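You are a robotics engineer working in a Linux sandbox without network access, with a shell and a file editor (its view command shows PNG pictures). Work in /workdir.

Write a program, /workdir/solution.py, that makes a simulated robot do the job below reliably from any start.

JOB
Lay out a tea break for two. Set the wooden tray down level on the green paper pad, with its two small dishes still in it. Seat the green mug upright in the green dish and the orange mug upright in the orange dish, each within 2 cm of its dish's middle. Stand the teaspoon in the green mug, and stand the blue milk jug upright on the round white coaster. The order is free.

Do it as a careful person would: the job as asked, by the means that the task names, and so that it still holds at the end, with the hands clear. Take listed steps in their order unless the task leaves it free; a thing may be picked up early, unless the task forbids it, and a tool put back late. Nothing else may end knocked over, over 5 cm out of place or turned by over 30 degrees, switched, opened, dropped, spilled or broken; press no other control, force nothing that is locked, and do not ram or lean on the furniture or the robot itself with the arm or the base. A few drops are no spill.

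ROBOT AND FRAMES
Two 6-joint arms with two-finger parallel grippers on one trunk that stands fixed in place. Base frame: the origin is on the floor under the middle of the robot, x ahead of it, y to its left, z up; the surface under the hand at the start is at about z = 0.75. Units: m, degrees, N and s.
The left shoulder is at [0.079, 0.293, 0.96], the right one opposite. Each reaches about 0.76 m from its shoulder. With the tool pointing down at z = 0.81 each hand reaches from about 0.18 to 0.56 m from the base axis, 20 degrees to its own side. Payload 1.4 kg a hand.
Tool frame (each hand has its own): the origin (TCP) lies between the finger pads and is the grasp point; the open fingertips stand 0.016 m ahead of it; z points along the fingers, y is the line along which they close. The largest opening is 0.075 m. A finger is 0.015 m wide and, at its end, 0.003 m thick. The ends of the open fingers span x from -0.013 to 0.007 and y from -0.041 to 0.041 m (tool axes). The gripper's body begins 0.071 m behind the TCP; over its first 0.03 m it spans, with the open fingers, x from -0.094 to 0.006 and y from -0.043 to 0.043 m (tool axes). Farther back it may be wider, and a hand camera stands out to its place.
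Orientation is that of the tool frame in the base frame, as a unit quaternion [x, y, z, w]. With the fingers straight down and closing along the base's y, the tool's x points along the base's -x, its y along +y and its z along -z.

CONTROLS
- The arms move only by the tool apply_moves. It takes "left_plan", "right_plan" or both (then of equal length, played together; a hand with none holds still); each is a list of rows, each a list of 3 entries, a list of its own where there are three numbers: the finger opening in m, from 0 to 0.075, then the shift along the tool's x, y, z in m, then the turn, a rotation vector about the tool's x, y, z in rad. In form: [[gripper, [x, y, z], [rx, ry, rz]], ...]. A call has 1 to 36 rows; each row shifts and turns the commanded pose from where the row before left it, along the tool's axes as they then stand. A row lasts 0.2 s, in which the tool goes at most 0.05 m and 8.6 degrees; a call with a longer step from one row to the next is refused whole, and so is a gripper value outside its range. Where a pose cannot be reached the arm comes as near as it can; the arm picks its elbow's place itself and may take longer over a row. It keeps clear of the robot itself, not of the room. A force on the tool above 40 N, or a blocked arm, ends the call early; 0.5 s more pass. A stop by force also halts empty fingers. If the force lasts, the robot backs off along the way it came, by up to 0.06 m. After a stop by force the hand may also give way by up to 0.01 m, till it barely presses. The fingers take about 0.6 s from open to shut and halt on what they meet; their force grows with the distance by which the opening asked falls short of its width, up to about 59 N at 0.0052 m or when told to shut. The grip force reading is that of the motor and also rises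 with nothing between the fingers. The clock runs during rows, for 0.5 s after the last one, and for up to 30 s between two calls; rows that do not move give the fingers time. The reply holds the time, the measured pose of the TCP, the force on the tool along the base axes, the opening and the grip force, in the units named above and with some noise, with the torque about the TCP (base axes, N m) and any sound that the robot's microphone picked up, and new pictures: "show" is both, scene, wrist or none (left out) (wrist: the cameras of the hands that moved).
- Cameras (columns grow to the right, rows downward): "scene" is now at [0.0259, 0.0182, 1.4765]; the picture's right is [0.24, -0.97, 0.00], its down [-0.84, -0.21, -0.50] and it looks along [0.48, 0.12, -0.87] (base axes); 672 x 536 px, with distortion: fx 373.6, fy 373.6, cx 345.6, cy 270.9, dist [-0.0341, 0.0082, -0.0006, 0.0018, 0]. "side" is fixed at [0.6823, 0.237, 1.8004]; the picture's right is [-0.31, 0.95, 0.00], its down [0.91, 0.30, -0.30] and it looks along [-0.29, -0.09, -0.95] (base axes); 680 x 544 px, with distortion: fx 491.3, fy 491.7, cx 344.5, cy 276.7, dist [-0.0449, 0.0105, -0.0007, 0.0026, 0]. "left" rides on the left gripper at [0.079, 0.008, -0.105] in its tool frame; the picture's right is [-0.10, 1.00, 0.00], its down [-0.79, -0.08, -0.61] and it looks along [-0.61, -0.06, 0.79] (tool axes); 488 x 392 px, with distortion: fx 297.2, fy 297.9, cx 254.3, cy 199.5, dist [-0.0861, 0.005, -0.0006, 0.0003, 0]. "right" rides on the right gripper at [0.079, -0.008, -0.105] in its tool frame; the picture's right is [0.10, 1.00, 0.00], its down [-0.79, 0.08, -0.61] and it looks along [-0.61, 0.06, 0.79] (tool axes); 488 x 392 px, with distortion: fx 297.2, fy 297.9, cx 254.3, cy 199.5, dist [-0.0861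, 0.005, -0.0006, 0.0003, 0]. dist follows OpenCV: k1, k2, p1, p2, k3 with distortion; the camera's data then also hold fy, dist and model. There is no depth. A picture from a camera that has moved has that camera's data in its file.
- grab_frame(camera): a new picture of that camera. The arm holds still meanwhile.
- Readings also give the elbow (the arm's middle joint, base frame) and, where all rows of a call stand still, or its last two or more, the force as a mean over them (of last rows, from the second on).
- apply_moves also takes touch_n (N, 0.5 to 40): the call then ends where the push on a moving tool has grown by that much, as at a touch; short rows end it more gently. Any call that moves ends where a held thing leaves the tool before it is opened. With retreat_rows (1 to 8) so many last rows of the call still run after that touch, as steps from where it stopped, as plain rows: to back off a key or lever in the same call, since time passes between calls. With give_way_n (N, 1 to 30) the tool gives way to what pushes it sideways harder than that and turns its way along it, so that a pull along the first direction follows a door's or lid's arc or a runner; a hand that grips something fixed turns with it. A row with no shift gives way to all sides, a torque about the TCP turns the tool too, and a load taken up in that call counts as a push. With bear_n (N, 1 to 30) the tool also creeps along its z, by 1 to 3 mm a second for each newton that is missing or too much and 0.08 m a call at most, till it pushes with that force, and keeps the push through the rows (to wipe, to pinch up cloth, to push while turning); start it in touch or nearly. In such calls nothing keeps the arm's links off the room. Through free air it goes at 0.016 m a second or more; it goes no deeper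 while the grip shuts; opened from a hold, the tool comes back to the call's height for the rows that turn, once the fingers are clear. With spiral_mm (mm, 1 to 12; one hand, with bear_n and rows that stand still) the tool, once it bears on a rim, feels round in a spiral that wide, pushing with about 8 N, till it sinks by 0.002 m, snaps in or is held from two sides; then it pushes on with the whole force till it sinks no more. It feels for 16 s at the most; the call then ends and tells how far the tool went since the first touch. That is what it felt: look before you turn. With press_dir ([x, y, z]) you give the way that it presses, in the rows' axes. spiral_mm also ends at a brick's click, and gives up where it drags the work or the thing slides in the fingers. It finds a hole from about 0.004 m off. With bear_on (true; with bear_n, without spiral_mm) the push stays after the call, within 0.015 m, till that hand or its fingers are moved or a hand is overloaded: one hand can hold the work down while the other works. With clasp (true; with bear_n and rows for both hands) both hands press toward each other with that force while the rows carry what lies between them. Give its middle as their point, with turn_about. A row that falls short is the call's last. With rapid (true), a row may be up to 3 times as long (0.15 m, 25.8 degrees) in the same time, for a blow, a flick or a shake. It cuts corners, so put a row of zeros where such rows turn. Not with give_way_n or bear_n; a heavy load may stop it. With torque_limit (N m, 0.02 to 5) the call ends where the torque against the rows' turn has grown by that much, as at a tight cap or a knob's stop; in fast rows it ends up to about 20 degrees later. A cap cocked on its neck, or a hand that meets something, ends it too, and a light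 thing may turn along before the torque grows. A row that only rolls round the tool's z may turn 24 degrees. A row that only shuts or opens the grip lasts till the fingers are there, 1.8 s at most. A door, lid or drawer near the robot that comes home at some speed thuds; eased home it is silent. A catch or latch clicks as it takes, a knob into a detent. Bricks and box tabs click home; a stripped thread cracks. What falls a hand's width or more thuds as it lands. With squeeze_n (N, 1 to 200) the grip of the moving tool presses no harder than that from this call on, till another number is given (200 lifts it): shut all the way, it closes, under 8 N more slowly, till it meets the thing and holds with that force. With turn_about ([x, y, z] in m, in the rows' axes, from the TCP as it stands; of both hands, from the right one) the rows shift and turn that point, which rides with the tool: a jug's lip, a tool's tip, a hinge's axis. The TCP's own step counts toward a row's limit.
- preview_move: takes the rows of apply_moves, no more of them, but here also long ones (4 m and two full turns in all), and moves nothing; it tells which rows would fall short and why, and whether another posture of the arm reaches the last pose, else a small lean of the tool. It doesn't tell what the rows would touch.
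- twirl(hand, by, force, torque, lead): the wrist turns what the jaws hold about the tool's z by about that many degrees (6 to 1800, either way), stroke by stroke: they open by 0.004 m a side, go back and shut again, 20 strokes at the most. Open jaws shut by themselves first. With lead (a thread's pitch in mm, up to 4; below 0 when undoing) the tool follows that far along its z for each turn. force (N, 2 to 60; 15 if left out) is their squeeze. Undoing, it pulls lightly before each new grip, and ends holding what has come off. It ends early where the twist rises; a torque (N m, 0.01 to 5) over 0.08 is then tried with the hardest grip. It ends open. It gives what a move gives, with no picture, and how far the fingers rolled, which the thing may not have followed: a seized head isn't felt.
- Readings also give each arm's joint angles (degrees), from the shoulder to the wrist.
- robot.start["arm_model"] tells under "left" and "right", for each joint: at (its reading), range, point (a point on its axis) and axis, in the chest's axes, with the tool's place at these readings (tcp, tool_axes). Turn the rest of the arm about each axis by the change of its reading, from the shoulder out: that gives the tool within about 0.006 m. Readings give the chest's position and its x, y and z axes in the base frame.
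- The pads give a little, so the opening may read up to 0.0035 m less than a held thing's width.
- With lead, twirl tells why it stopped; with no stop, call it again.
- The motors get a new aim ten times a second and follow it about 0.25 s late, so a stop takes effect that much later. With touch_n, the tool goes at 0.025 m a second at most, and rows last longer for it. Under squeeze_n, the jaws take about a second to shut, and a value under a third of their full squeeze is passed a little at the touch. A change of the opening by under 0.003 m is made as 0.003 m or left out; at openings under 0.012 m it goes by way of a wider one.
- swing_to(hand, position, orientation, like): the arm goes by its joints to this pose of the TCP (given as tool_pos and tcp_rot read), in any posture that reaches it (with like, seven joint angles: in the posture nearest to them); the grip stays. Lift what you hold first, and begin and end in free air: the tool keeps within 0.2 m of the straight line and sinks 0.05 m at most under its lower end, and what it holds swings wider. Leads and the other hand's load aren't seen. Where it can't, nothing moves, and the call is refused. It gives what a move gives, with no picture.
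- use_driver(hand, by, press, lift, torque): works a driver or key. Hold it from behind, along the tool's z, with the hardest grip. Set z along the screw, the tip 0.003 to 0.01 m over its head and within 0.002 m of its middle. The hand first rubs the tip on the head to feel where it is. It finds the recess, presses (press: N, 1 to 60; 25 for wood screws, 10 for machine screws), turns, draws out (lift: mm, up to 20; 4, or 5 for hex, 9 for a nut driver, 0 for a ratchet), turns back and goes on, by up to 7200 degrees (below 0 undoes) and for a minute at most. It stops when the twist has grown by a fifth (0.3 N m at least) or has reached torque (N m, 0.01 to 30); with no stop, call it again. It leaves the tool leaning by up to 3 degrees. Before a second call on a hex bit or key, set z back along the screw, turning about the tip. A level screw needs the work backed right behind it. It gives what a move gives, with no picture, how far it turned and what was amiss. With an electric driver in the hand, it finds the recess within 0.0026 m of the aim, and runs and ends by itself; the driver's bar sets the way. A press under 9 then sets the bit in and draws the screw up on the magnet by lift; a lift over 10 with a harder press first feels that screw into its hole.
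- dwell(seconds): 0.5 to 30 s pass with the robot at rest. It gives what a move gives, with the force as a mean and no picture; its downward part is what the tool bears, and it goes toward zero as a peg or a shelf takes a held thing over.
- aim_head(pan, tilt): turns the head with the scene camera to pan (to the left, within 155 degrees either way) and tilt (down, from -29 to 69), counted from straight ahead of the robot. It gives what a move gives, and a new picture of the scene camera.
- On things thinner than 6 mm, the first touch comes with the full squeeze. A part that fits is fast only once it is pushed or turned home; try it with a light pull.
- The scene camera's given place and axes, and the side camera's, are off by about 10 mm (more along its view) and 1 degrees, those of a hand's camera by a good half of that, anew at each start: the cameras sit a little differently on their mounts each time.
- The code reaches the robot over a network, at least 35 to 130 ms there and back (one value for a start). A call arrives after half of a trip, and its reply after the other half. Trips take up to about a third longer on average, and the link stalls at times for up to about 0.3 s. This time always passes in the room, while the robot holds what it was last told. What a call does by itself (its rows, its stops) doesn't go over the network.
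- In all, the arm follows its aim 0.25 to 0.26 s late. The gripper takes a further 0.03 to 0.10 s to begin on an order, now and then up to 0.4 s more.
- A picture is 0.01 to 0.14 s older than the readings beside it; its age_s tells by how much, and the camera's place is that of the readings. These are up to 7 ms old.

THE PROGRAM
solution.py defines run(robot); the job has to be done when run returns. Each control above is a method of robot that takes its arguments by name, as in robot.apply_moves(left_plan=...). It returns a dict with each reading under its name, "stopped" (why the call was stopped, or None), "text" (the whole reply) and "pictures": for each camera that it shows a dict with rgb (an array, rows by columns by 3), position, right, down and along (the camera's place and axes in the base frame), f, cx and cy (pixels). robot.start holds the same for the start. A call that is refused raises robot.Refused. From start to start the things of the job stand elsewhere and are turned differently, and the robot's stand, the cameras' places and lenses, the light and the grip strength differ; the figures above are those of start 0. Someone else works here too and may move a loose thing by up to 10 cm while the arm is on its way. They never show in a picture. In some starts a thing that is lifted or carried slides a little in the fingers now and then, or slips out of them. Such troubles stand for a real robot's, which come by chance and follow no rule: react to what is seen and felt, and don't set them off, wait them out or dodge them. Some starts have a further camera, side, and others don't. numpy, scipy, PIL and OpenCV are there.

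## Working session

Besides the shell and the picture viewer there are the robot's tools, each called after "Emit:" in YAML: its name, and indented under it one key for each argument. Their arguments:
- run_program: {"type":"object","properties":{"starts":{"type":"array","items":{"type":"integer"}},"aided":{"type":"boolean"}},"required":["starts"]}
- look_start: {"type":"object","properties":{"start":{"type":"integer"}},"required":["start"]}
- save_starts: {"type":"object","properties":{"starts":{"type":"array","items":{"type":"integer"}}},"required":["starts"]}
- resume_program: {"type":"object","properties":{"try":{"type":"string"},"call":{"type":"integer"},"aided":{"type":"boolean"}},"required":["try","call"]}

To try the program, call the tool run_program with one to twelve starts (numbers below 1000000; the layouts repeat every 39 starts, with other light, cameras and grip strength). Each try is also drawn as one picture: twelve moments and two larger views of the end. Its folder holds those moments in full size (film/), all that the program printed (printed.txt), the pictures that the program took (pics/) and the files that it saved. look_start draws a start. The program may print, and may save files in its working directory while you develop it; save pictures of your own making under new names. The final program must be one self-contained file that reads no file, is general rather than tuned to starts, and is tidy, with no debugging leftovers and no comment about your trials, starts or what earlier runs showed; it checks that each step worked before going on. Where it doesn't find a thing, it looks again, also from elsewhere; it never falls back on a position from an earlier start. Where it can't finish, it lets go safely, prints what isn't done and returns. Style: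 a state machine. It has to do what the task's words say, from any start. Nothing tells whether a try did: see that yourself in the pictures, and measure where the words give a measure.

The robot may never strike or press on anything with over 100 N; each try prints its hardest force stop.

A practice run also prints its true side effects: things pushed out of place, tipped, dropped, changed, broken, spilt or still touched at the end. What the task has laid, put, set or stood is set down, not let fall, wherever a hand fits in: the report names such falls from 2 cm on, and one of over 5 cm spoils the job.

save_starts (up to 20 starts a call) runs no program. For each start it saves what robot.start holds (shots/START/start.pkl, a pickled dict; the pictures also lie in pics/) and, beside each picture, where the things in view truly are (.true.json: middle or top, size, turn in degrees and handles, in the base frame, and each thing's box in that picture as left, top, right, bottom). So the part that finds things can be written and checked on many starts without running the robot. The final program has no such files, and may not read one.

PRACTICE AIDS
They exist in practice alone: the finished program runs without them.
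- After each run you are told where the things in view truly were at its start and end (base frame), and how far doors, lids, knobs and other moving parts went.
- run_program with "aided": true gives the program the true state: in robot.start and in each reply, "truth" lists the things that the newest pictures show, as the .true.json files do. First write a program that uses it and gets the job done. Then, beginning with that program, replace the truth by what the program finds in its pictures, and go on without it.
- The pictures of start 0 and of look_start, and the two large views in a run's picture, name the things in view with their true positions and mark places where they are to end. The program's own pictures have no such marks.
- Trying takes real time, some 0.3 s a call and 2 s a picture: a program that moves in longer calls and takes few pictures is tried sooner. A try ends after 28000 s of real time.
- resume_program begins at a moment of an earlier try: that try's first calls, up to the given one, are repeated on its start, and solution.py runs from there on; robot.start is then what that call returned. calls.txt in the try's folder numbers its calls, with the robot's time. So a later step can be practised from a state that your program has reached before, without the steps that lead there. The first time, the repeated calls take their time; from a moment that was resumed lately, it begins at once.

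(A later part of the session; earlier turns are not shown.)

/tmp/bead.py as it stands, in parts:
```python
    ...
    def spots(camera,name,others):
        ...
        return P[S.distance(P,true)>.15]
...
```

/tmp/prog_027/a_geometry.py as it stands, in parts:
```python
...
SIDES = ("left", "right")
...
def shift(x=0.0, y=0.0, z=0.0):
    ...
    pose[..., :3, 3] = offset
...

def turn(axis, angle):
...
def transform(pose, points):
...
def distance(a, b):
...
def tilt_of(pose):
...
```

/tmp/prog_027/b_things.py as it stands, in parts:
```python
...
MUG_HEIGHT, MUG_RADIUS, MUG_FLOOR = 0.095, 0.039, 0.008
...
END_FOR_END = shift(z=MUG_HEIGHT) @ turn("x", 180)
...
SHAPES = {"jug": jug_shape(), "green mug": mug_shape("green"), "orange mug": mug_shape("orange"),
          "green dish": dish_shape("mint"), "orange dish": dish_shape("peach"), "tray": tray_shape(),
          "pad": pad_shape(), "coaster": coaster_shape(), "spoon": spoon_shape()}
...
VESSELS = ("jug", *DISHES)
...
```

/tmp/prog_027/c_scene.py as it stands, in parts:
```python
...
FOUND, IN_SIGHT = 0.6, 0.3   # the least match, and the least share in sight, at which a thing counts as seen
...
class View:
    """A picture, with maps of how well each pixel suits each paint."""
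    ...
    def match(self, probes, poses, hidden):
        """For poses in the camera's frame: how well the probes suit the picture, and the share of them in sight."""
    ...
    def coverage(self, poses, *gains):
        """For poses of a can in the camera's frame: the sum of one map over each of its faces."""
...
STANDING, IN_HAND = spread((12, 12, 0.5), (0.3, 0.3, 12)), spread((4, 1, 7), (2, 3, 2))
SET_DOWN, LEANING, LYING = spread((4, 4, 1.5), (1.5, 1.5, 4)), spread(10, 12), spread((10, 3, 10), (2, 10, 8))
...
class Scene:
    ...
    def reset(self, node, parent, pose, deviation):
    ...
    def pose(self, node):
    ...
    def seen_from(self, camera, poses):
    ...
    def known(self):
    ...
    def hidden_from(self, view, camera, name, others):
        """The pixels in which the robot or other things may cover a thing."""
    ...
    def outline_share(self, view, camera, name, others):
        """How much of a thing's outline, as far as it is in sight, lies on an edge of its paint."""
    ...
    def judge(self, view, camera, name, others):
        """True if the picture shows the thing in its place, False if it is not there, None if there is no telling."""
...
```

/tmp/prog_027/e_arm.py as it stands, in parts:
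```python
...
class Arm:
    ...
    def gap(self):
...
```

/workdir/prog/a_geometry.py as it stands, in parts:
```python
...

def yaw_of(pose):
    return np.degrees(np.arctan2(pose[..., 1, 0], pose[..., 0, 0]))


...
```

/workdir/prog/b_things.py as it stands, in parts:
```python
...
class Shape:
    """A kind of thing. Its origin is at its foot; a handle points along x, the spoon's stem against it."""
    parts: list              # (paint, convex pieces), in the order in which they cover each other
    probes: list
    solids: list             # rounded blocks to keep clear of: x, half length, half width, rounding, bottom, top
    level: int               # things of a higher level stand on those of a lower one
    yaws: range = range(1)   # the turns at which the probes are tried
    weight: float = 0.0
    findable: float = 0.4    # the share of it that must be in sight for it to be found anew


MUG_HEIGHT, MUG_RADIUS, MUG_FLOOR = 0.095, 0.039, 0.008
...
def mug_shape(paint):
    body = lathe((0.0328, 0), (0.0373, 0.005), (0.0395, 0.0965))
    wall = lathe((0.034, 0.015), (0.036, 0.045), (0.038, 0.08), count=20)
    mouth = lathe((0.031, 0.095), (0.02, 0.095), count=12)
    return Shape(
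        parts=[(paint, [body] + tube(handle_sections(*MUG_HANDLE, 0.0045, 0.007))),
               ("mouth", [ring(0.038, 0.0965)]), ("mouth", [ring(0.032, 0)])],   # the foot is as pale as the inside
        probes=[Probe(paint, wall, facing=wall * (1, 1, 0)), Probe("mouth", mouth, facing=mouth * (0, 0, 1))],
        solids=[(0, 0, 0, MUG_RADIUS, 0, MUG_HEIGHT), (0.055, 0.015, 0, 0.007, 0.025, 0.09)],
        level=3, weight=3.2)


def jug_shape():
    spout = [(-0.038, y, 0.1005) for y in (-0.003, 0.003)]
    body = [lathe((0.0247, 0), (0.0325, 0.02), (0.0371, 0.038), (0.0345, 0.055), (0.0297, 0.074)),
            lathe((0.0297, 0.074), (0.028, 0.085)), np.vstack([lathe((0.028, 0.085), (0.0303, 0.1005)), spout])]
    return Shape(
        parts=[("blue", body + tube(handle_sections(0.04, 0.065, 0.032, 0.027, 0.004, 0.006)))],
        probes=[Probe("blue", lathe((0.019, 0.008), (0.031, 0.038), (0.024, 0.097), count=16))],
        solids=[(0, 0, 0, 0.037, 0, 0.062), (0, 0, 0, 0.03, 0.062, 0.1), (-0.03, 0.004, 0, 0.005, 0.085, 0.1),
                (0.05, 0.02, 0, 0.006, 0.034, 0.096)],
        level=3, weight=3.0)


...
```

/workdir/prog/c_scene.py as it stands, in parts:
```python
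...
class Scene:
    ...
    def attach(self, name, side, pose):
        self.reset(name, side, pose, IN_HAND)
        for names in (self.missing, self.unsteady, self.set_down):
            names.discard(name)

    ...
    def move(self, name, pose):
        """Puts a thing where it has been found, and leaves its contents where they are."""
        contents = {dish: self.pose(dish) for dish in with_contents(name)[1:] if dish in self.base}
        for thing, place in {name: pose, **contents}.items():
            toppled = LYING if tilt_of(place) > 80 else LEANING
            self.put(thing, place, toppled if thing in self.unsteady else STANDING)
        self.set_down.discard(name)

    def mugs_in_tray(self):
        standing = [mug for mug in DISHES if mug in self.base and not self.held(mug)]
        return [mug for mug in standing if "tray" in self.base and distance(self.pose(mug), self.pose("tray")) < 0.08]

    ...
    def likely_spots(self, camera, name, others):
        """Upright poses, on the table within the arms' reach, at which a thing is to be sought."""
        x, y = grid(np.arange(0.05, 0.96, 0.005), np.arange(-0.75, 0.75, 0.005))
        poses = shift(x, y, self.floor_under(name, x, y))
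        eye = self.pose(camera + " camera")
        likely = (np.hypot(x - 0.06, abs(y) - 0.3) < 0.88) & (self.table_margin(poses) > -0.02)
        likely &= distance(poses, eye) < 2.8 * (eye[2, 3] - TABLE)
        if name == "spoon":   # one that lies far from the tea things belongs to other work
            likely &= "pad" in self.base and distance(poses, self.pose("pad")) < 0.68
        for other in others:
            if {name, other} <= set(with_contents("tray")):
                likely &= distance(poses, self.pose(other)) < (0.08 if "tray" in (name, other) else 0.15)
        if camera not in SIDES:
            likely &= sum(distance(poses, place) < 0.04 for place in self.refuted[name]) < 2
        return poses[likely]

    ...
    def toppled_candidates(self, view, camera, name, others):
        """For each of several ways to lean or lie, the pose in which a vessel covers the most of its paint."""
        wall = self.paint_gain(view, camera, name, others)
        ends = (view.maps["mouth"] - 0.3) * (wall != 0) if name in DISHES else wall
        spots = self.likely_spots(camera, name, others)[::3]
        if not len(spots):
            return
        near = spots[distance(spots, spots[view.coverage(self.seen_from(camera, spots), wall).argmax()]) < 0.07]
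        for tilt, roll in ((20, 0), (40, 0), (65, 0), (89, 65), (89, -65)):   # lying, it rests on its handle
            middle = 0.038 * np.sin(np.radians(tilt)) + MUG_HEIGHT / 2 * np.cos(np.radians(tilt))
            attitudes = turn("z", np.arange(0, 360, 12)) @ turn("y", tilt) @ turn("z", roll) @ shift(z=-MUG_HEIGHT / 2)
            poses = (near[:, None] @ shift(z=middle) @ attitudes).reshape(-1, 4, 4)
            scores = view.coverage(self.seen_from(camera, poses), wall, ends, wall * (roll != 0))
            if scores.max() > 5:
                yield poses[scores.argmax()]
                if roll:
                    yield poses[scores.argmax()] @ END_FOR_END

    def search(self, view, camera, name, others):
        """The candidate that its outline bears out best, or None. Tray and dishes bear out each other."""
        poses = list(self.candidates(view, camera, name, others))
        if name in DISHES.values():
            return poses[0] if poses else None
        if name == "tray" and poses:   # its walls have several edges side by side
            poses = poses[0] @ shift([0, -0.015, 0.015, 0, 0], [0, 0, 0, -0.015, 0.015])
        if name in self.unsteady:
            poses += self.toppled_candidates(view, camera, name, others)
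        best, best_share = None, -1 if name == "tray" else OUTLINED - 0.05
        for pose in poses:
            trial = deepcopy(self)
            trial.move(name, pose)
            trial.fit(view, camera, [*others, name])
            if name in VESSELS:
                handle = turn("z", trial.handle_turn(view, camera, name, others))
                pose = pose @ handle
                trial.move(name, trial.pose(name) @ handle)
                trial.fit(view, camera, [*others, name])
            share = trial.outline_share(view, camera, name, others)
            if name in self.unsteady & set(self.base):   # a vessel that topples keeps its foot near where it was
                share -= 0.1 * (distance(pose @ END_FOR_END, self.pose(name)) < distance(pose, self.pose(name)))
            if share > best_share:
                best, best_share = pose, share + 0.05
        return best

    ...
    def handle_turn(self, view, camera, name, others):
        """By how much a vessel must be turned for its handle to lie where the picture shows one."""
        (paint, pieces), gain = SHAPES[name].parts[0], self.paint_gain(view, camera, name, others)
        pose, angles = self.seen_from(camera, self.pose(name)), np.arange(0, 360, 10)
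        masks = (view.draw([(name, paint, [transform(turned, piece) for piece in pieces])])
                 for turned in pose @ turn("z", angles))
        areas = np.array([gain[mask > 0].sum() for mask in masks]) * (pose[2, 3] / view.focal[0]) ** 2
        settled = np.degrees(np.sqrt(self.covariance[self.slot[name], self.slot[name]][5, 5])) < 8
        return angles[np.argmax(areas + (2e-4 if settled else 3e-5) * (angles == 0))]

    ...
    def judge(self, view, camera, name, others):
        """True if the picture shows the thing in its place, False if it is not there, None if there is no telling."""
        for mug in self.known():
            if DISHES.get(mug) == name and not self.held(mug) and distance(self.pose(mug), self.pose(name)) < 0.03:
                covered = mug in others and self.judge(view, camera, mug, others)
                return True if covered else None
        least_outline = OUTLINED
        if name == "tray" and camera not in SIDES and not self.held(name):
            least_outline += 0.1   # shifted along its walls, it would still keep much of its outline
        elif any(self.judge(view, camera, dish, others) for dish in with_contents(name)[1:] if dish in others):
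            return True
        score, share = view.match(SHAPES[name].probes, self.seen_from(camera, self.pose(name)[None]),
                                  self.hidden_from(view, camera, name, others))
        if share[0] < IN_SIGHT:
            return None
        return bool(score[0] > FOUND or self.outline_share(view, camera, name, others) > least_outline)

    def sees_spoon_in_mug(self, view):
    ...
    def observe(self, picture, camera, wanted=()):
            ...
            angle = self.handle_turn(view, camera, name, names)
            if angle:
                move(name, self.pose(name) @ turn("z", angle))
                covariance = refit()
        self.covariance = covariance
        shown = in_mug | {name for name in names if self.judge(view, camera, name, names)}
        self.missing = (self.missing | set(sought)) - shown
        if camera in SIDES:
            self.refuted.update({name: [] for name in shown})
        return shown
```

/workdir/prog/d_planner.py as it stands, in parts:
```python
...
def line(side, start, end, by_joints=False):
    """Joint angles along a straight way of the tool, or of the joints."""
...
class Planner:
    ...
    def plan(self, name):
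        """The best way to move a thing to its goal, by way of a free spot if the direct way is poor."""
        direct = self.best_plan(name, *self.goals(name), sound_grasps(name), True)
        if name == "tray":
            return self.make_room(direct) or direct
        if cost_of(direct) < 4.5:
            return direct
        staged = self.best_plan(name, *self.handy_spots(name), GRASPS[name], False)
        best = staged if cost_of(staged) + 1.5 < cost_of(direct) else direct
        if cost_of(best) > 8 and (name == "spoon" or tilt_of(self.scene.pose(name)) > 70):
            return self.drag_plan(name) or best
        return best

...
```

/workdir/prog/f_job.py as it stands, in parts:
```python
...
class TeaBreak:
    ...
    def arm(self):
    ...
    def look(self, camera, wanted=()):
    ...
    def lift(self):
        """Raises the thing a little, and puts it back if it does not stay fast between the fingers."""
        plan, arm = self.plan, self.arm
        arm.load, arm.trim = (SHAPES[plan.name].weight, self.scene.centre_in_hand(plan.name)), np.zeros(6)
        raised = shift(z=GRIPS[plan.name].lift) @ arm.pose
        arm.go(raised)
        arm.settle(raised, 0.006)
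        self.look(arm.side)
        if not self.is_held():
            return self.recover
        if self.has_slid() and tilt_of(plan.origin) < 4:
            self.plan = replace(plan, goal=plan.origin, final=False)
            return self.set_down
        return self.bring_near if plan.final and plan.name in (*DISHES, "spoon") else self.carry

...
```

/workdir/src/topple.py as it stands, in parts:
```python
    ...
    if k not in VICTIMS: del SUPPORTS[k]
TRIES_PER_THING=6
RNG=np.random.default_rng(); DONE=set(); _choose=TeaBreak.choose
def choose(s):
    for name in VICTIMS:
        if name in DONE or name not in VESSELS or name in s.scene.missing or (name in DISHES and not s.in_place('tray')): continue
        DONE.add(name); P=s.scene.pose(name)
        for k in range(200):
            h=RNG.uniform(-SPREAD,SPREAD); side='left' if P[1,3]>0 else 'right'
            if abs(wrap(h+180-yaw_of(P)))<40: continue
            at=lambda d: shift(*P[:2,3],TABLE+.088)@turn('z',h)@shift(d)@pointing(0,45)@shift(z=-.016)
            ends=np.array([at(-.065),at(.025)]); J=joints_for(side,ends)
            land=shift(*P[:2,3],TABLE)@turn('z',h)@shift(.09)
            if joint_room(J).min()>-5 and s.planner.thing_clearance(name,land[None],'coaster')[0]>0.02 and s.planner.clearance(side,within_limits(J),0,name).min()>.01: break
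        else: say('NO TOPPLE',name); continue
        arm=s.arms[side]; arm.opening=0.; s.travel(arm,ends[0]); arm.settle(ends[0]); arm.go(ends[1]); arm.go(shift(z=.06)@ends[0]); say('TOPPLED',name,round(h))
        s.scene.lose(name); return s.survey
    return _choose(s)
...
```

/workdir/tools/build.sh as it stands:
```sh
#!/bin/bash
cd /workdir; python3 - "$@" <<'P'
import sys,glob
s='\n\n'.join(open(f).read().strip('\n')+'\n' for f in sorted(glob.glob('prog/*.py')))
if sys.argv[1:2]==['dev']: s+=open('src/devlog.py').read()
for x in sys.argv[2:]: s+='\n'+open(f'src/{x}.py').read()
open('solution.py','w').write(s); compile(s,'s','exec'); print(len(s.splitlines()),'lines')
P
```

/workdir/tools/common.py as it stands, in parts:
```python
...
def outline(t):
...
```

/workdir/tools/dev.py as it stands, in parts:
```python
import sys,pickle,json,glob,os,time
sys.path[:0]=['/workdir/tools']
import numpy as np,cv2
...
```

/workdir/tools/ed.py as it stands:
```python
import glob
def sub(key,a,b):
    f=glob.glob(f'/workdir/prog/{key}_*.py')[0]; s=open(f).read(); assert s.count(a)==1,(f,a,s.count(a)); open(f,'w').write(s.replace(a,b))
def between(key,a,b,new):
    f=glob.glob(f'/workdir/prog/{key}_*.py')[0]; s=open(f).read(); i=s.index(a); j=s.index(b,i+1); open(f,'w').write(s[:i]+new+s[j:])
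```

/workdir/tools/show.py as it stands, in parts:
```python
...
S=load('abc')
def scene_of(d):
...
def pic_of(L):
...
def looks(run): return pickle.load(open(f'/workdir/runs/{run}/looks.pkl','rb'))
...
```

View /workdir/out/m1.png

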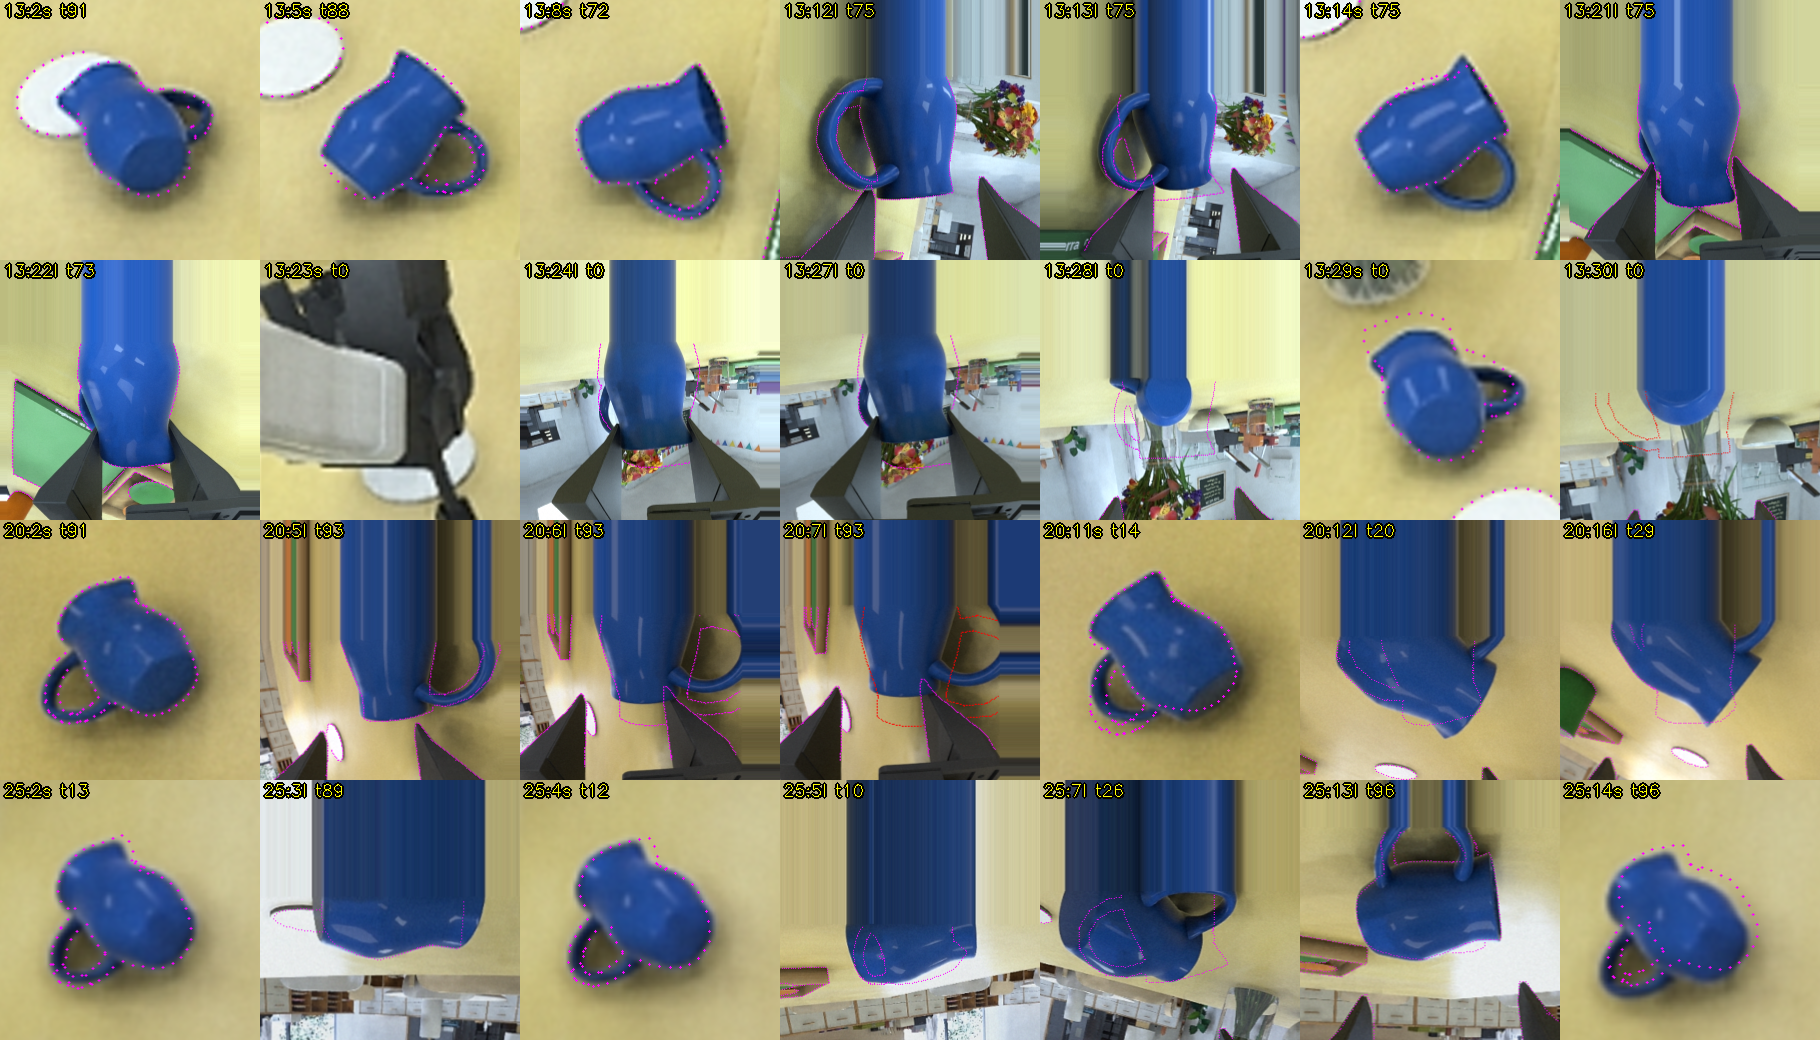

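```bash
cd /workdir && cat > /tmp/shares.py <<'EOF'
import sys; sys.path.insert(0,'/workdir/tools')
from show import *
import glob,os
res={}
for pat in sys.argv[1:]:
  for d in sorted(glob.glob(f'/workdir/runs/{pat}')):
    run=os.path.basename(d); LK=looks(run); line=[]
    for i,L in enumerate(LK):
        cam=L['camera']
        if cam not in S.SIDES: continue
        sc=scene_of(L['after']); V=None
        for name in S.VESSELS:
            held=sc.parent.get(name)==cam
            if name in sc.base and (held or (name in L['wanted'] and len(L['wanted'])==1)) and name not in sc.missing:
                V=V or S.View(pic_of(L),np.median(sc.casts[cam],0)); names=[n for n in sc.known() if n not in sc.missing and n!='spoon']
                s=sc.outline_share(V,cam,name,names); res.setdefault((name,held),[]).append((s,run,i))
                line.append('%d%s%.2f'%(i,'h' if held else ':',s))
    if run.startswith('028'): print(run,*line)
for k,v in res.items():
    s=np.array([x[0] for x in v]); print(k,len(s),np.round(np.percentile(s,[0,2,5,10,25,50,90]),2),[(r[4:].replace('start',''),i) for _,r,i in sorted(v)[:5]])
EOF
OMP_NUM_THREADS=1 python3 /tmp/shares.py '028_*' | head -6; OMP_NUM_THREADS=1 python3 /tmp/shares.py '027_*' '026_*'; ls -d runs/0{17,18,19,20,21,23,24,25}_* | tr '\n' ' '; grep -l DROP runs/*/notes.txt
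```

```text
028_start0 3:0.70 4:0.50 6:0.79 7:0.49 8:0.57 9:0.60 10h0.50 12h0.49 13h0.49 14h0.49 15h0.43
028_start10 3:0.71 4:0.53 5:0.57 6h0.50 8h0.53 9h0.48 10h0.49
028_start13 3:0.75 4:0.67 6:0.66 7:0.58 9:0.64 10:0.68 11:0.67 12:0.67 13:0.38 15:0.80 17:0.89 18:0.86 19:0.82 20:0.91 21:0.76 22h0.74 24h0.05 25h0.05 26h0.14 27h0.20
028_start20 3:0.73 4:0.70 5:0.58 6:0.14 9:0.73 10:0.64 12:0.30 14:0.55 16:0.31 17:0.32 18:0.31 19:0.29 20:0.16 22:0.26
028_start25 3:0.68 5:0.24 7:0.19 9:0.18 11:0.29 13:0.63
028_start4 3:0.87 4:0.52 5:0.43 6h0.49 8h0.58 9h0.57 10h0.57 11h0.56
('green mug', False) 184 [0.   0.   0.   0.   0.56 0.68 0.79] [('1016', 90), ('1016', 91), ('1022', 74), ('1022', 75), ('1030', 138)]
('green mug', True) 133 [0.38 0.41 0.49 0.51 0.61 0.69 0.8 ] [('1051', 19), ('1051', 20), ('1051', 21), ('1051', 17), ('1015', 25)]
('orange mug', False) 83 [0.67 0.69 0.71 0.71 0.74 0.79 0.89] [('1015', 36), ('1044', 28), ('1044', 27), ('1051', 26), ('1038', 26)]
('orange mug', True) 133 [0.43 0.51 0.53 0.57 0.66 0.78 0.88] [('1048', 32), ('1038', 32), ('1048', 33), ('1048', 34), ('1035', 44)]
('jug', False) 80 [0.36 0.38 0.43 0.49 0.54 0.62 0.86] [('1017', 55), ('1022', 48), ('1042', 36), ('1051', 37), ('1036', 44)]
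('jug', True) 111 [0.15 0.18 0.3  0.38 0.44 0.48 0.58] [('1051', 43), ('1051', 42), ('1051', 41), ('1017', 60), ('1017', 58)]
runs/017_start10 runs/017_start14 runs/017_start16 runs/017_start27 runs/017_start38 runs/020_start40 runs/020_start41 runs/020_start42 runs/020_start43 runs/020_start47 runs/020_start55 runs/020_start60 runs/020_start66 runs/020_start69 runs/020_start73 runs/020_start75 runs/020_start77 runs/021_start69 runs/023_start13 runs/023_start2 runs/023_start30 runs/024_start30 runs/025_start30 runs/016_start0/notes.txt
runs/016_start3/notes.txt
runs/016_start30/notes.txt
runs/016_start36/notes.txt
runs/016_start6/notes.txt
runs/016_start9/notes.txtls: cannot access 'runs/018_*': No such file or directory
ls: cannot access 'runs/019_*': No such file or directory
```

```bash
cd /workdir && OMP_NUM_THREADS=1 python3 tools/show.py 026_start1051 37 39 41 43 026_start1017 55 56 58 60 028_start4 4 5 6 11; grep -n -A14 "grasp.*jug" runs/026_start1051/notes.txt | cut -c1-120
```

```text
66:grasp c89 t187 jug l [536 182 852] gap74.4 off[ -5   0 -37   0   0   0]
67-  L38le 
68-lift c92 t193 jug l [565 199 837] gap60.7 off[0 0 0 0 0 0]
69-  L39le 
70-carry c94 t195 jug l [564 200 859] gap60.7
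71-  L40sc 
72-  L41le 
73-  L42le 
74-set_down c100 t207 jug l [804 221 867] gap60.7
75-  L43le 
76-let_go c107 t227 jug l [809 219 844] gap60.7 off[ 8 -1  2]
77-  L44le 
78-survey c112 t237 
79-  L45sc 
80-approach c114 t243 spoon r [ 248 -522 1019] gap28.1 cost0.8 tilt29
```

View /workdir/out/m1.png

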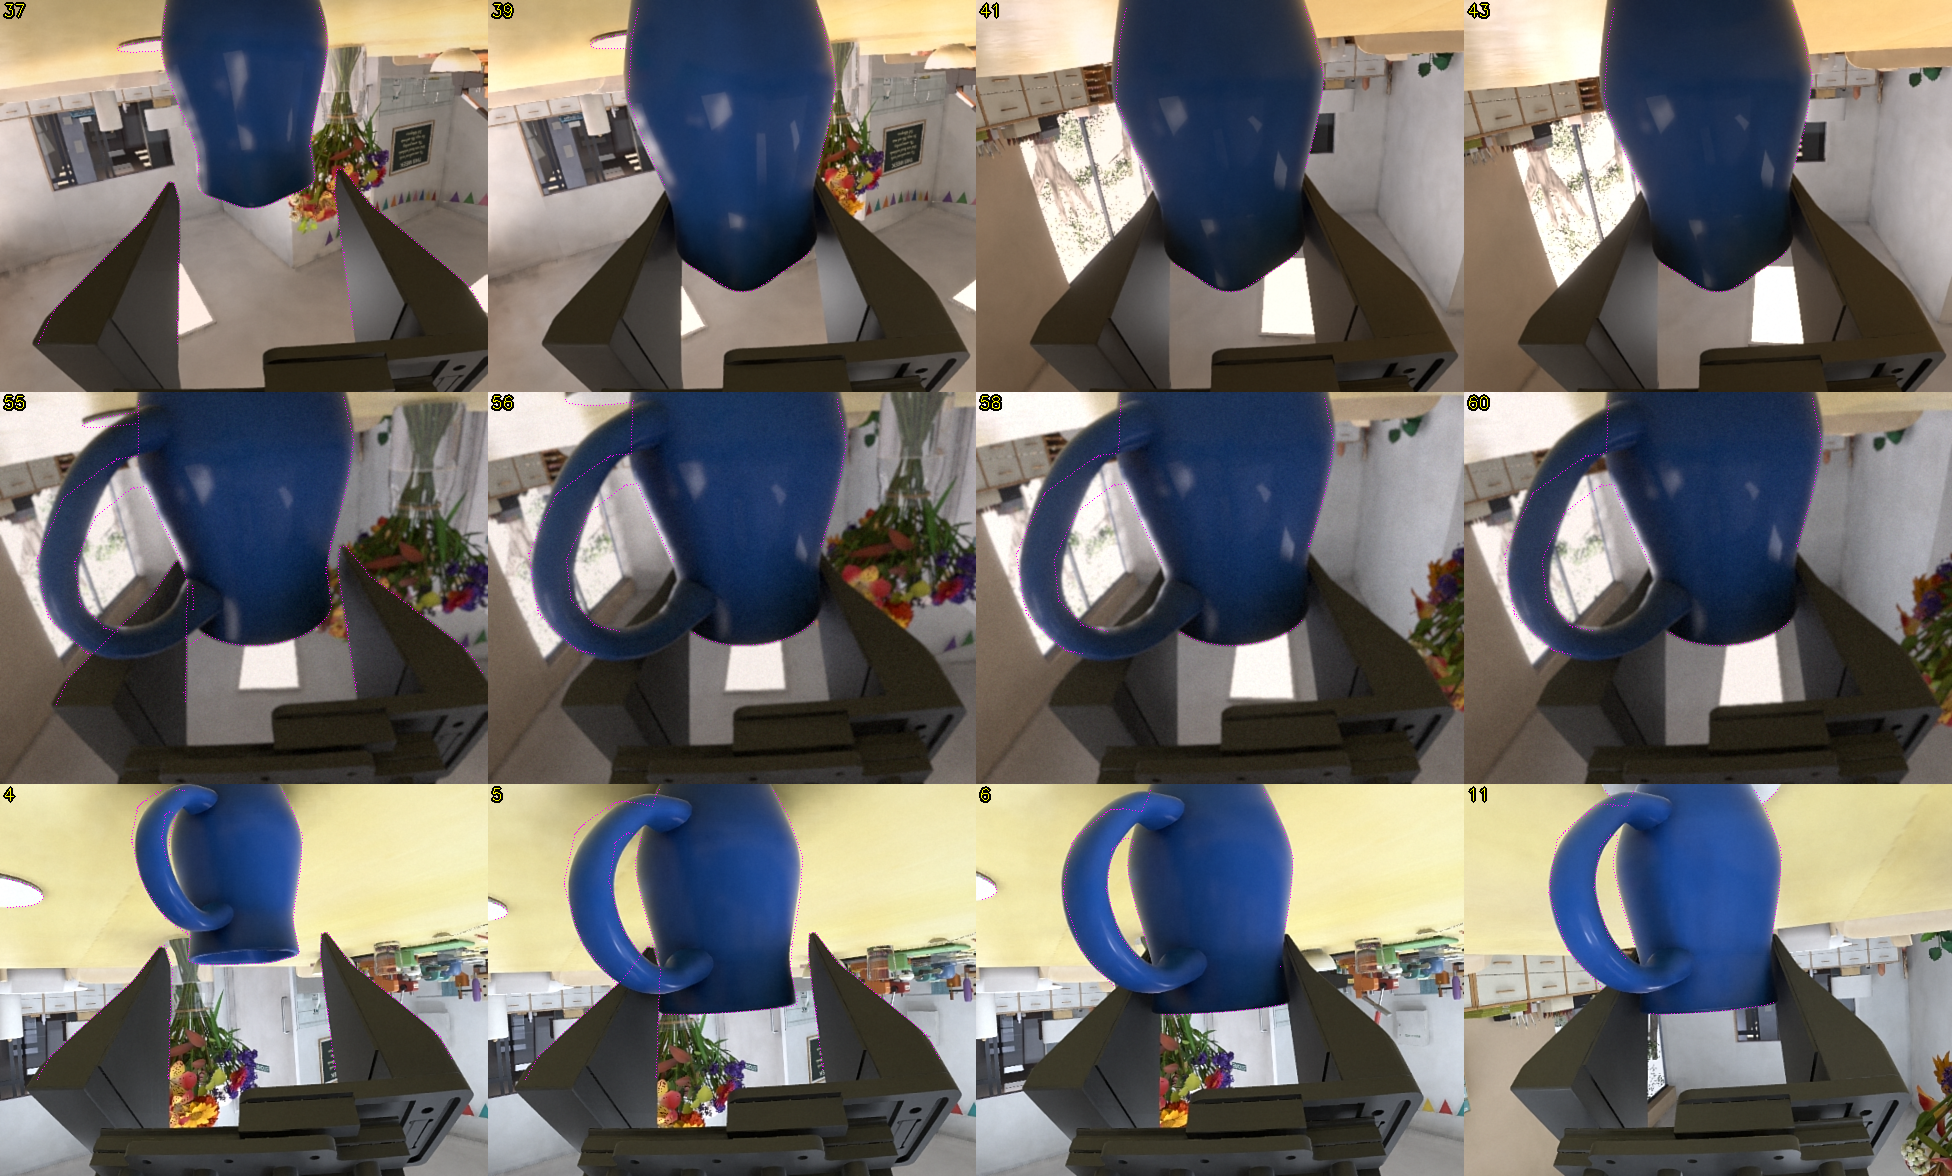

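```bash
cd /workdir && python3 - <<'EOF'
import sys; sys.path.insert(0,'tools')
from show import *
for run,ids in (('028_start13',(3,4,10,12,15,18,20,21)),('028_start20',(3,4,9,10)),('028_start25',(13,)),('027_start1045',(39,40))):
    LK=looks(run)
    for i in ids:
        sc=scene_of(LK[i]['after']); P=sc.pose('jug'); up=P[2,:3]
        print(run,i,'tilt %.0f roll %.0f mid z %.1f'%(S.tilt_of(P),np.degrees(np.arctan2(up[1],-up[0])),1000*((P@S.shift(z=.0475))[2,3]-.75)), 'low %.1f'%(1000*(S.transform(P,np.vstack(S.SHAPES['jug'].parts[0][1]))[:,2].min()-.75)))
# rest poses from the model
for name in ('jug','green mug'):
  pts=np.vstack(S.SHAPES[name].parts[0][1])
  from scipy.spatial import ConvexHull
  com=np.array([.003,0,.045])
  for tilt in ((76,96) if name=='jug' else (89,)):
    r=np.arange(40,90); A=S.turn('y',tilt)@S.turn('z',r)@S.shift(z=-.0475); z=-S.transform(A,pts)[...,2].min(1); k=np.argmax(z<z[-1]+.0003); print(name,tilt,r[k],z[k])
EOF
```

```text
028_start13 3 tilt 94 roll -67 mid z 36.0 low -0.2
028_start13 4 tilt 95 roll -65 mid z 36.5 low -0.4
028_start13 10 tilt 76 roll -62 mid z 38.7 low 0.4
028_start13 12 tilt 76 roll -62 mid z 38.2 low -0.0
028_start13 15 tilt 71 roll -58 mid z 41.9 low 2.4
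028_start13 18 tilt 76 roll -59 mid z 43.2 low 5.0
028_start13 20 tilt 76 roll -59 mid z 43.3 low 5.1
028_start13 21 tilt 76 roll -59 mid z 42.7 low 4.5
028_start20 3 tilt 94 roll 75 mid z 35.3 low -1.0
028_start20 4 tilt 94 roll 82 mid z 37.4 low 1.0
028_start20 9 tilt 92 roll 76 mid z 36.5 low -0.2
028_start20 10 tilt 93 roll 77 mid z 36.5 low -0.0
028_start25 13 tilt 96 roll 72 mid z 37.6 low 1.7
027_start1045 39 tilt 90 roll 65 mid z 38.2 low 1.0
027_start1045 40 tilt 90 roll 66 mid z 38.5 low 1.3
jug 76 59 0.0382085402038484
jug 96 67 0.035813863258537984
green mug 89 63 0.03863881604325056
```

```bash
cd /workdir && python3 - <<'EOF'
import sys; sys.path.insert(0,'tools')
from ed import *
sub('b','''    findable: float = 0.4    # the share of it that must be in sight for it to be found anew
''','''    findable: float = 0.4    # the share of it that must be in sight for it to be found anew
    lying: tuple = ()        # each tilt and roll at which it can rest on its side and its handle
''')
sub('b','level=3, weight=3.2)','level=3, weight=3.2, lying=((89, 64),))')
sub('b','level=3, weight=3.0)','level=3, weight=3.0, lying=((76, 60), (96, 68)))')
sub('a','''def yaw_of(pose):''','''def on_its_side(pose):
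    return tilt_of(pose) > 68


def yaw_of(pose):''')
sub('d','tilt_of(self.scene.pose(name)) > 70)','on_its_side(self.scene.pose(name)))')
sub('c','''        self.reset(name, side, pose, IN_HAND)
''','''        self.reset(name, side, pose, IN_HAND)
        self.refuted[name] = []
''')
sub('c','''            toppled = LYING if tilt_of(place) > 80 else LEANING
''','''            toppled = LYING if on_its_side(place) else LEANING if self.may_lean(place) else STANDING
''')
sub('c','''    def mugs_in_tray(self):''','''    def may_lean(self, pose):
        return "tray" in self.base and distance(pose, self.pose("tray")) < 0.19

    def mugs_in_tray(self):''')
sub('c','''        if camera not in SIDES:
            likely &= sum(''','''        if camera not in SIDES and name not in self.unsteady:
            likely &= sum(''')
between('c','        near = spots[distance(spots, spots[view','            scores = view.coverage(self.seen_from(camera, poses), wall, ends','''        best_spot = spots[view.coverage(self.seen_from(camera, spots), wall).argmax()]
        near = spots[distance(spots, best_spot) < 0.07]
        leaning = [(20, 0), (40, 0), (65, 0)] if self.may_lean(best_spot) else []
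        for tilt, roll in leaning + [(tilt, roll * way) for tilt, roll in SHAPES[name].lying for way in (1, -1)]:
            attitude = turn("y", tilt) @ turn("z", roll) @ shift(z=-MUG_HEIGHT / 2)
            resting = shift(z=-transform(attitude, SHAPES[name].parts[0][1][0])[:, 2].min()) @ attitude
            poses = (near[:, None] @ turn("z", np.arange(0, 360, 12)) @ resting).reshape(-1, 4, 4)
''')
sub('c','''            if name in self.unsteady & set(self.base):   # a vessel that topples keeps its foot near where it was
                share -= 0.1 * (distance(pose @ END_FOR_END, self.pose(name)) < distance(pose, self.pose(name)))
''','''            if name in self.unsteady & set(self.base):
                share -= self.misgiving(name, pose)
''')
sub('c','''    def search(self, view, camera, name, others):''','''    def misgiving(self, name, pose):
        """What speaks against a pose of a vessel that may have toppled, since others can have much the same outline."""
        last = self.pose(name)
        foot_has_moved = distance(pose @ END_FOR_END, last) < distance(pose, last)
        has_stood_up = on_its_side(last) and not on_its_side(pose)
        refuted = sum(distance(pose, other) < 0.05 and pose[:3, 2] @ other[:3, 2] > 0.8 for other in self.refuted[name])
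        return 0.1 * foot_has_moved + 0.1 * has_stood_up + 0.2 * refuted

    def search(self, view, camera, name, others):''')
sub('c','''lie where the picture shows one."""
''','''lie where the picture shows one."""
        if on_its_side(self.pose(name)):
            return 0
''')
sub('c','''        return bool(score[0] > FOUND or self.outline_share(view, camera, name, others) > least_outline)
''','''        if score[0] > FOUND:
            if camera not in SIDES or name not in VESSELS:
                return True
            least_outline = 0.33 if name in self.unsteady else 0.1   # near by, its paint alone suits many poses
        return bool(self.outline_share(view, camera, name, others) > least_outline)
''')
sub('c','''self.refuted.update({name: [] for name in shown})''','''self.refuted.update({name: [] for name in shown - self.unsteady})''')
EOF
cat > /tmp/judge.py <<'EOF'
import sys; sys.path.insert(0,'/workdir/tools')
from show import *
import glob,os,re
from collections import Counter
C=Counter()
for pat in sys.argv[1:]:
  for d in sorted(glob.glob(f'/workdir/runs/{pat}')):
    run=os.path.basename(d); LK=looks(run); state=None
    for line in open(d+'/notes.txt'):
        if re.match('[a-z]',line): state=line.split()[0]; what=line
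        m=re.match(r'  L(\d+)(le|ri)',line)
        if not m: continue
        i=int(m[1]); L=LK[i]; cam=L['camera']; sc=scene_of(L['after']); V=S.View(pic_of(L),np.median(sc.casts[cam],0)); names=[n for n in sc.known() if n not in sc.missing and n!='spoon']
        for name in set(S.VESSELS)&set(names):
            role='target' if name in what else 'wanted' if name in L['wanted'] else 'other'
            j=sc.judge(V,cam,name,names); score=V.match(S.SHAPES[name].probes,sc.seen_from(cam,sc.pose(name)[None]),sc.hidden_from(V,cam,name,names))[0][0]
            C[state if role=='target' else '',role,j]+=1
            if j is False and (role!='other'): print(run,i,state,name,role,'score %.2f out %.2f'%(score,sc.outline_share(V,cam,name,names)))
for k in sorted(C,key=str): print(k,C[k])
EOF
(OMP_NUM_THREADS=1 python3 /tmp/judge.py '026_*' > /tmp/j0.txt &); OMP_NUM_THREADS=1 python3 /tmp/judge.py '027_*' > /tmp/j1.txt; sleep 20; cat /tmp/j0.txt /tmp/j1.txt
```

```text
('', 'other', False) 1
('', 'other', None) 1501
('', 'other', True) 350
('', 'wanted', None) 36
('', 'wanted', True) 5
('approach', 'target', True) 97
('bring_near', 'target', True) 27
('carry', 'target', True) 75
('grasp', 'target', True) 44
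('let_go', 'target', True) 40
('lift', 'target', True) 42
('set_down', 'target', True) 52
('', 'other', False) 2
('', 'other', None) 1177
('', 'other', True) 264
('', 'wanted', None) 39
('', 'wanted', True) 6
('approach', 'target', True) 79
('bring_near', 'target', True) 24
('carry', 'target', True) 70
('grasp', 'target', True) 41
('let_go', 'target', True) 35
('lift', 'target', True) 36
('set_down', 'target', True) 51
```

```bash
cd /workdir && python3 - <<'EOF'
import sys; sys.path.insert(0,'tools')
from ed import *
sub('f','''        self.look(arm.side)
        return self.survey

    def back_off''','''        self.look(arm.side, {plan.name} & set(VESSELS))
        scene.unsteady |= scene.missing & set(VESSELS)
        return self.survey

    def back_off''')
EOF
sed -i 's/TABLE+.088/TABLE+.094/; s/at(.025)/at(.04)/; s/arm.go(ends\[1\]);/arm.go(ends[1],STEADY);/; s/TRIES_PER_THING=6/TRIES_PER_THING=9/' src/topple.py
cat > tools/res.py <<'EOF'
import sys,glob,re
for d in sorted(glob.glob(f'/workdir/runs/{sys.argv[1]}_*')):
    out=[]
    for l in open(d+'/notes.txt'):
        w=l.split()
        if w[0] in('TOPPLED','NO'): out.append('\n   '+' '.join(w[:4]))
        if w[0]=='approach': out.append('| %s%s %s %s'%(w[3][:3],'*'*('*' in l),w[-2][4:],w[-1]))
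        if w[0] in('drag','lift','let_go','back_off','recover','search'): out.append(w[0]+(re.search(r'gap(\d+)',l)[1] if w[0]=='lift' else ''))
        if w[0][0]=='L' and w[0][-2:]=='sc':
            m=re.search(r'(ju|gm|om)\??\([^)]* (t\d+/\d+)',l)
            if m: out.append(w[0][:-2]+':'+m[2])
    print(d.split('start')[1],*out)
EOF
tools/build.sh dev vjug topple
```

```text
2089 lines
```

Emit:
run_program:
  starts: [4,13,20,25,2,32]
  aided: true

```text
start 4: the program ran to its end; ended at 87 s after 40 calls; force stops 0; side effects: none; picture: runs/029_start4/film.png
truly, at the start (base frame, m): finished work tray middle [0.6, -0.166, 0.765], turned -90.0 degrees; paper pad middle [0.351, -0.187, 0.753], turned 3.0 degrees; mug middle [0.426, 0.071, 0.797], turned -90.0 degrees; clay trinket dish middle [0.585, -0.122, 0.764], turned -90.0 degrees; mug middle [0.316, -0.523, 0.797], turned -90.0 degrees; clay trinket dish middle [0.615, -0.21, 0.764], turned -90.0 degrees; teaspoon middle [0.554, -0.324, 0.757], turned 4.0 degrees; milk jug middle [0.436, 0.26, 0.8], turned -118.0 degrees; coaster blank middle [0.715, 0.141, 0.752], turned -18.0 degrees
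truly, at the end (base frame, m): finished work tray middle [0.6, -0.166, 0.765], turned -90.0 degrees; paper pad middle [0.351, -0.187, 0.753], turned 3.0 degrees; mug middle [0.426, 0.071, 0.797], turned -90.0 degrees; clay trinket dish middle [0.585, -0.122, 0.764], turned -90.0 degrees; mug middle [0.316, -0.523, 0.797], turned -90.0 degrees; clay trinket dish middle [0.615, -0.21, 0.764], turned -90.0 degrees; teaspoon middle [0.554, -0.324, 0.757], turned 4.0 degrees; milk jug middle [0.714, 0.132, 0.805], turned -41.0 degrees; coaster blank middle [0.715, 0.141, 0.752], turned -18.0 degrees
tries {'jug': 1} stops 0 t 86.7

start 13: the program ran to its end; ended at 340 s after 108 calls; force stops 0; side effects: milk jug tipped; picture: runs/029_start13/film.png
truly, at the start (base frame, m): finished work tray middle [0.65, 0.06, 0.765], turned -90.0 degrees; paper pad middle [0.433, 0.023, 0.753], turned -1.0 degrees; mug middle [0.394, 0.429, 0.797], turned -90.0 degrees; clay trinket dish middle [0.635, 0.104, 0.764], turned -90.0 degrees; mug middle [0.36, -0.261, 0.797], turned -90.0 degrees; clay trinket dish middle [0.665, 0.016, 0.764], turned -90.0 degrees; teaspoon middle [0.671, -0.221, 0.757], turned 142.0 degrees; milk jug middle [0.551, 0.296, 0.8], turned 0.0 degrees; coaster blank middle [0.649, 0.445, 0.752], turned -163.0 degrees
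truly, at the end (base frame, m): finished work tray middle [0.65, 0.06, 0.765], turned -90.0 degrees; paper pad middle [0.433, 0.023, 0.753], turned -1.0 degrees; mug middle [0.394, 0.429, 0.797], turned -90.0 degrees; clay trinket dish middle [0.635, 0.104, 0.764], turned -90.0 degrees; mug middle [0.36, -0.261, 0.797], turned -90.0 degrees; clay trinket dish middle [0.665, 0.016, 0.764], turned -90.0 degrees; teaspoon middle [0.671, -0.221, 0.757], turned 142.0 degrees; milk jug middle [0.451, 0.249, 0.78], turned -171.0 degrees; coaster blank middle [0.651, 0.447, 0.752], turned -163.0 degrees
Not done: the jug is not in its place at the coaster (it did not come to rest there).
tries {'jug': 9} stops 0 t 340.3

start 20: the program ran to its end; ended at 86 s after 34 calls; force stops 0; side effects: none; picture: runs/029_start20/film.png
truly, at the start (base frame, m): finished work tray middle [0.55, -0.103, 0.765], turned -90.0 degrees; paper pad middle [0.3, -0.144, 0.753], turned -10.0 degrees; mug middle [0.427, 0.084, 0.797], turned -90.0 degrees; clay trinket dish middle [0.535, -0.059, 0.764], turned -90.0 degrees; mug middle [0.241, -0.425, 0.797], turned -90.0 degrees; clay trinket dish middle [0.565, -0.147, 0.764], turned -90.0 degrees; teaspoon middle [0.413, -0.44, 0.757], turned -115.0 degrees; milk jug middle [0.346, 0.307, 0.8], turned 71.0 degrees; coaster blank middle [0.698, 0.182, 0.752], turned 36.0 degrees
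truly, at the end (base frame, m): finished work tray middle [0.55, -0.103, 0.765], turned -90.0 degrees; paper pad middle [0.3, -0.144, 0.753], turned -10.0 degrees; mug middle [0.427, 0.084, 0.797], turned -90.0 degrees; clay trinket dish middle [0.535, -0.059, 0.764], turned -90.0 degrees; mug middle [0.241, -0.425, 0.797], turned -90.0 degrees; clay trinket dish middle [0.565, -0.147, 0.764], turned -90.0 degrees; teaspoon middle [0.413, -0.44, 0.757], turned -115.0 degrees; milk jug middle [0.714, 0.165, 0.805], turned -59.0 degrees; coaster blank middle [0.698, 0.182, 0.752], turned 36.0 degrees; bead spoon middle [0.51, 0.748, 0.757], turned 2.0 degrees
tries {'jug': 1} stops 0 t 85.6

start 25: the program ran to its end; ended at 81 s after 36 calls; force stops 0; side effects: none; picture: runs/029_start25/film.png
truly, at the start (base frame, m): finished work tray middle [0.55, -0.062, 0.765], turned -90.0 degrees; paper pad middle [0.323, -0.052, 0.753], turned -90.0 degrees; mug middle [0.312, 0.151, 0.797], turned -90.0 degrees; clay trinket dish middle [0.535, -0.018, 0.764], turned -90.0 degrees; mug middle [0.347, -0.274, 0.797], turned -90.0 degrees; clay trinket dish middle [0.565, -0.106, 0.764], turned -90.0 degrees; teaspoon middle [0.522, -0.208, 0.757], turned 9.0 degrees; milk jug middle [0.523, 0.276, 0.8], turned 93.0 degrees; coaster blank middle [0.732, 0.158, 0.752], turned -127.0 degrees
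truly, at the end (base frame, m): finished work tray middle [0.55, -0.062, 0.765], turned -90.0 degrees; paper pad middle [0.323, -0.052, 0.753], turned -90.0 degrees; mug middle [0.312, 0.151, 0.797], turned -90.0 degrees; clay trinket dish middle [0.535, -0.018, 0.764], turned -90.0 degrees; mug middle [0.347, -0.274, 0.797], turned -90.0 degrees; clay trinket dish middle [0.565, -0.106, 0.764], turned -90.0 degrees; teaspoon middle [0.522, -0.208, 0.757], turned 9.0 degrees; milk jug middle [0.71, 0.172, 0.805], turned 156.0 degrees; coaster blank middle [0.732, 0.158, 0.752], turned -127.0 degrees; bead spoon middle [0.51, 0.748, 0.757], turned 2.0 degrees
tries {'jug': 1} stops 0 t 81.1

start 2: the program ran to its end; ended at 324 s after 114 calls; force stops 0; side effects: none; picture: runs/029_start2/film.png
truly, at the start (base frame, m): finished work tray middle [0.6, -0.036, 0.765], turned -90.0 degrees; paper pad middle [0.342, -0.007, 0.753], turned -96.0 degrees; mug middle [0.493, 0.213, 0.797], turned -90.0 degrees; clay trinket dish middle [0.585, 0.008, 0.764], turned -90.0 degrees; mug middle [0.377, -0.436, 0.797], turned -90.0 degrees; clay trinket dish middle [0.615, -0.08, 0.764], turned -90.0 degrees; teaspoon middle [0.562, -0.309, 0.757], turned 139.0 degrees; milk jug middle [0.473, 0.392, 0.8], turned -131.0 degrees; coaster blank middle [0.749, 0.213, 0.752], turned -178.0 degrees
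truly, at the end (base frame, m): finished work tray middle [0.6, -0.036, 0.765], turned -90.0 degrees; paper pad middle [0.342, -0.007, 0.753], turned -96.0 degrees; mug middle [0.493, 0.211, 0.797], turned -89.0 degrees; clay trinket dish middle [0.585, 0.008, 0.764], turned -90.0 degrees; mug middle [0.377, -0.436, 0.797], turned -90.0 degrees; clay trinket dish middle [0.615, -0.08, 0.764], turned -90.0 degrees; teaspoon middle [0.562, -0.309, 0.757], turned 139.0 degrees; milk jug middle [0.755, 0.195, 0.805], turned -72.0 degrees; coaster blank middle [0.749, 0.213, 0.752], turned -178.0 degrees
tries {'jug': 8} stops 0 t 324.0

start 32: the program ran to its end; ended at 183 s after 73 calls; force stops 0; side effects: none; picture: runs/029_start32/film.png
truly, at the start (base frame, m): finished work tray middle [0.5, -0.09, 0.765], turned -90.0 degrees; paper pad middle [0.273, -0.08, 0.753], turned -90.0 degrees; mug middle [0.269, 0.147, 0.797], turned -90.0 degrees; clay trinket dish middle [0.485, -0.046, 0.764], turned -90.0 degrees; mug middle [0.308, -0.257, 0.797], turned -90.0 degrees; clay trinket dish middle [0.515, -0.134, 0.764], turned -90.0 degrees; teaspoon middle [0.507, -0.391, 0.757], turned -79.0 degrees; milk jug middle [0.38, 0.358, 0.8], turned 110.0 degrees; coaster blank middle [0.66, 0.204, 0.752], turned -81.0 degrees
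truly, at the end (base frame, m): finished work tray middle [0.5, -0.09, 0.765], turned -90.0 degrees; paper pad middle [0.273, -0.08, 0.753], turned -90.0 degrees; mug middle [0.269, 0.147, 0.797], turned -90.0 degrees; clay trinket dish middle [0.485, -0.046, 0.764], turned -90.0 degrees; mug middle [0.308, -0.257, 0.797], turned -90.0 degrees; clay trinket dish middle [0.515, -0.134, 0.764], turned -90.0 degrees; teaspoon middle [0.507, -0.391, 0.757], turned -79.0 degrees; milk jug middle [0.662, 0.218, 0.805], turned 60.0 degrees; coaster blank middle [0.66, 0.204, 0.752], turned -81.0 degrees
tries {'jug': 4} stops 0 t 182.5
```

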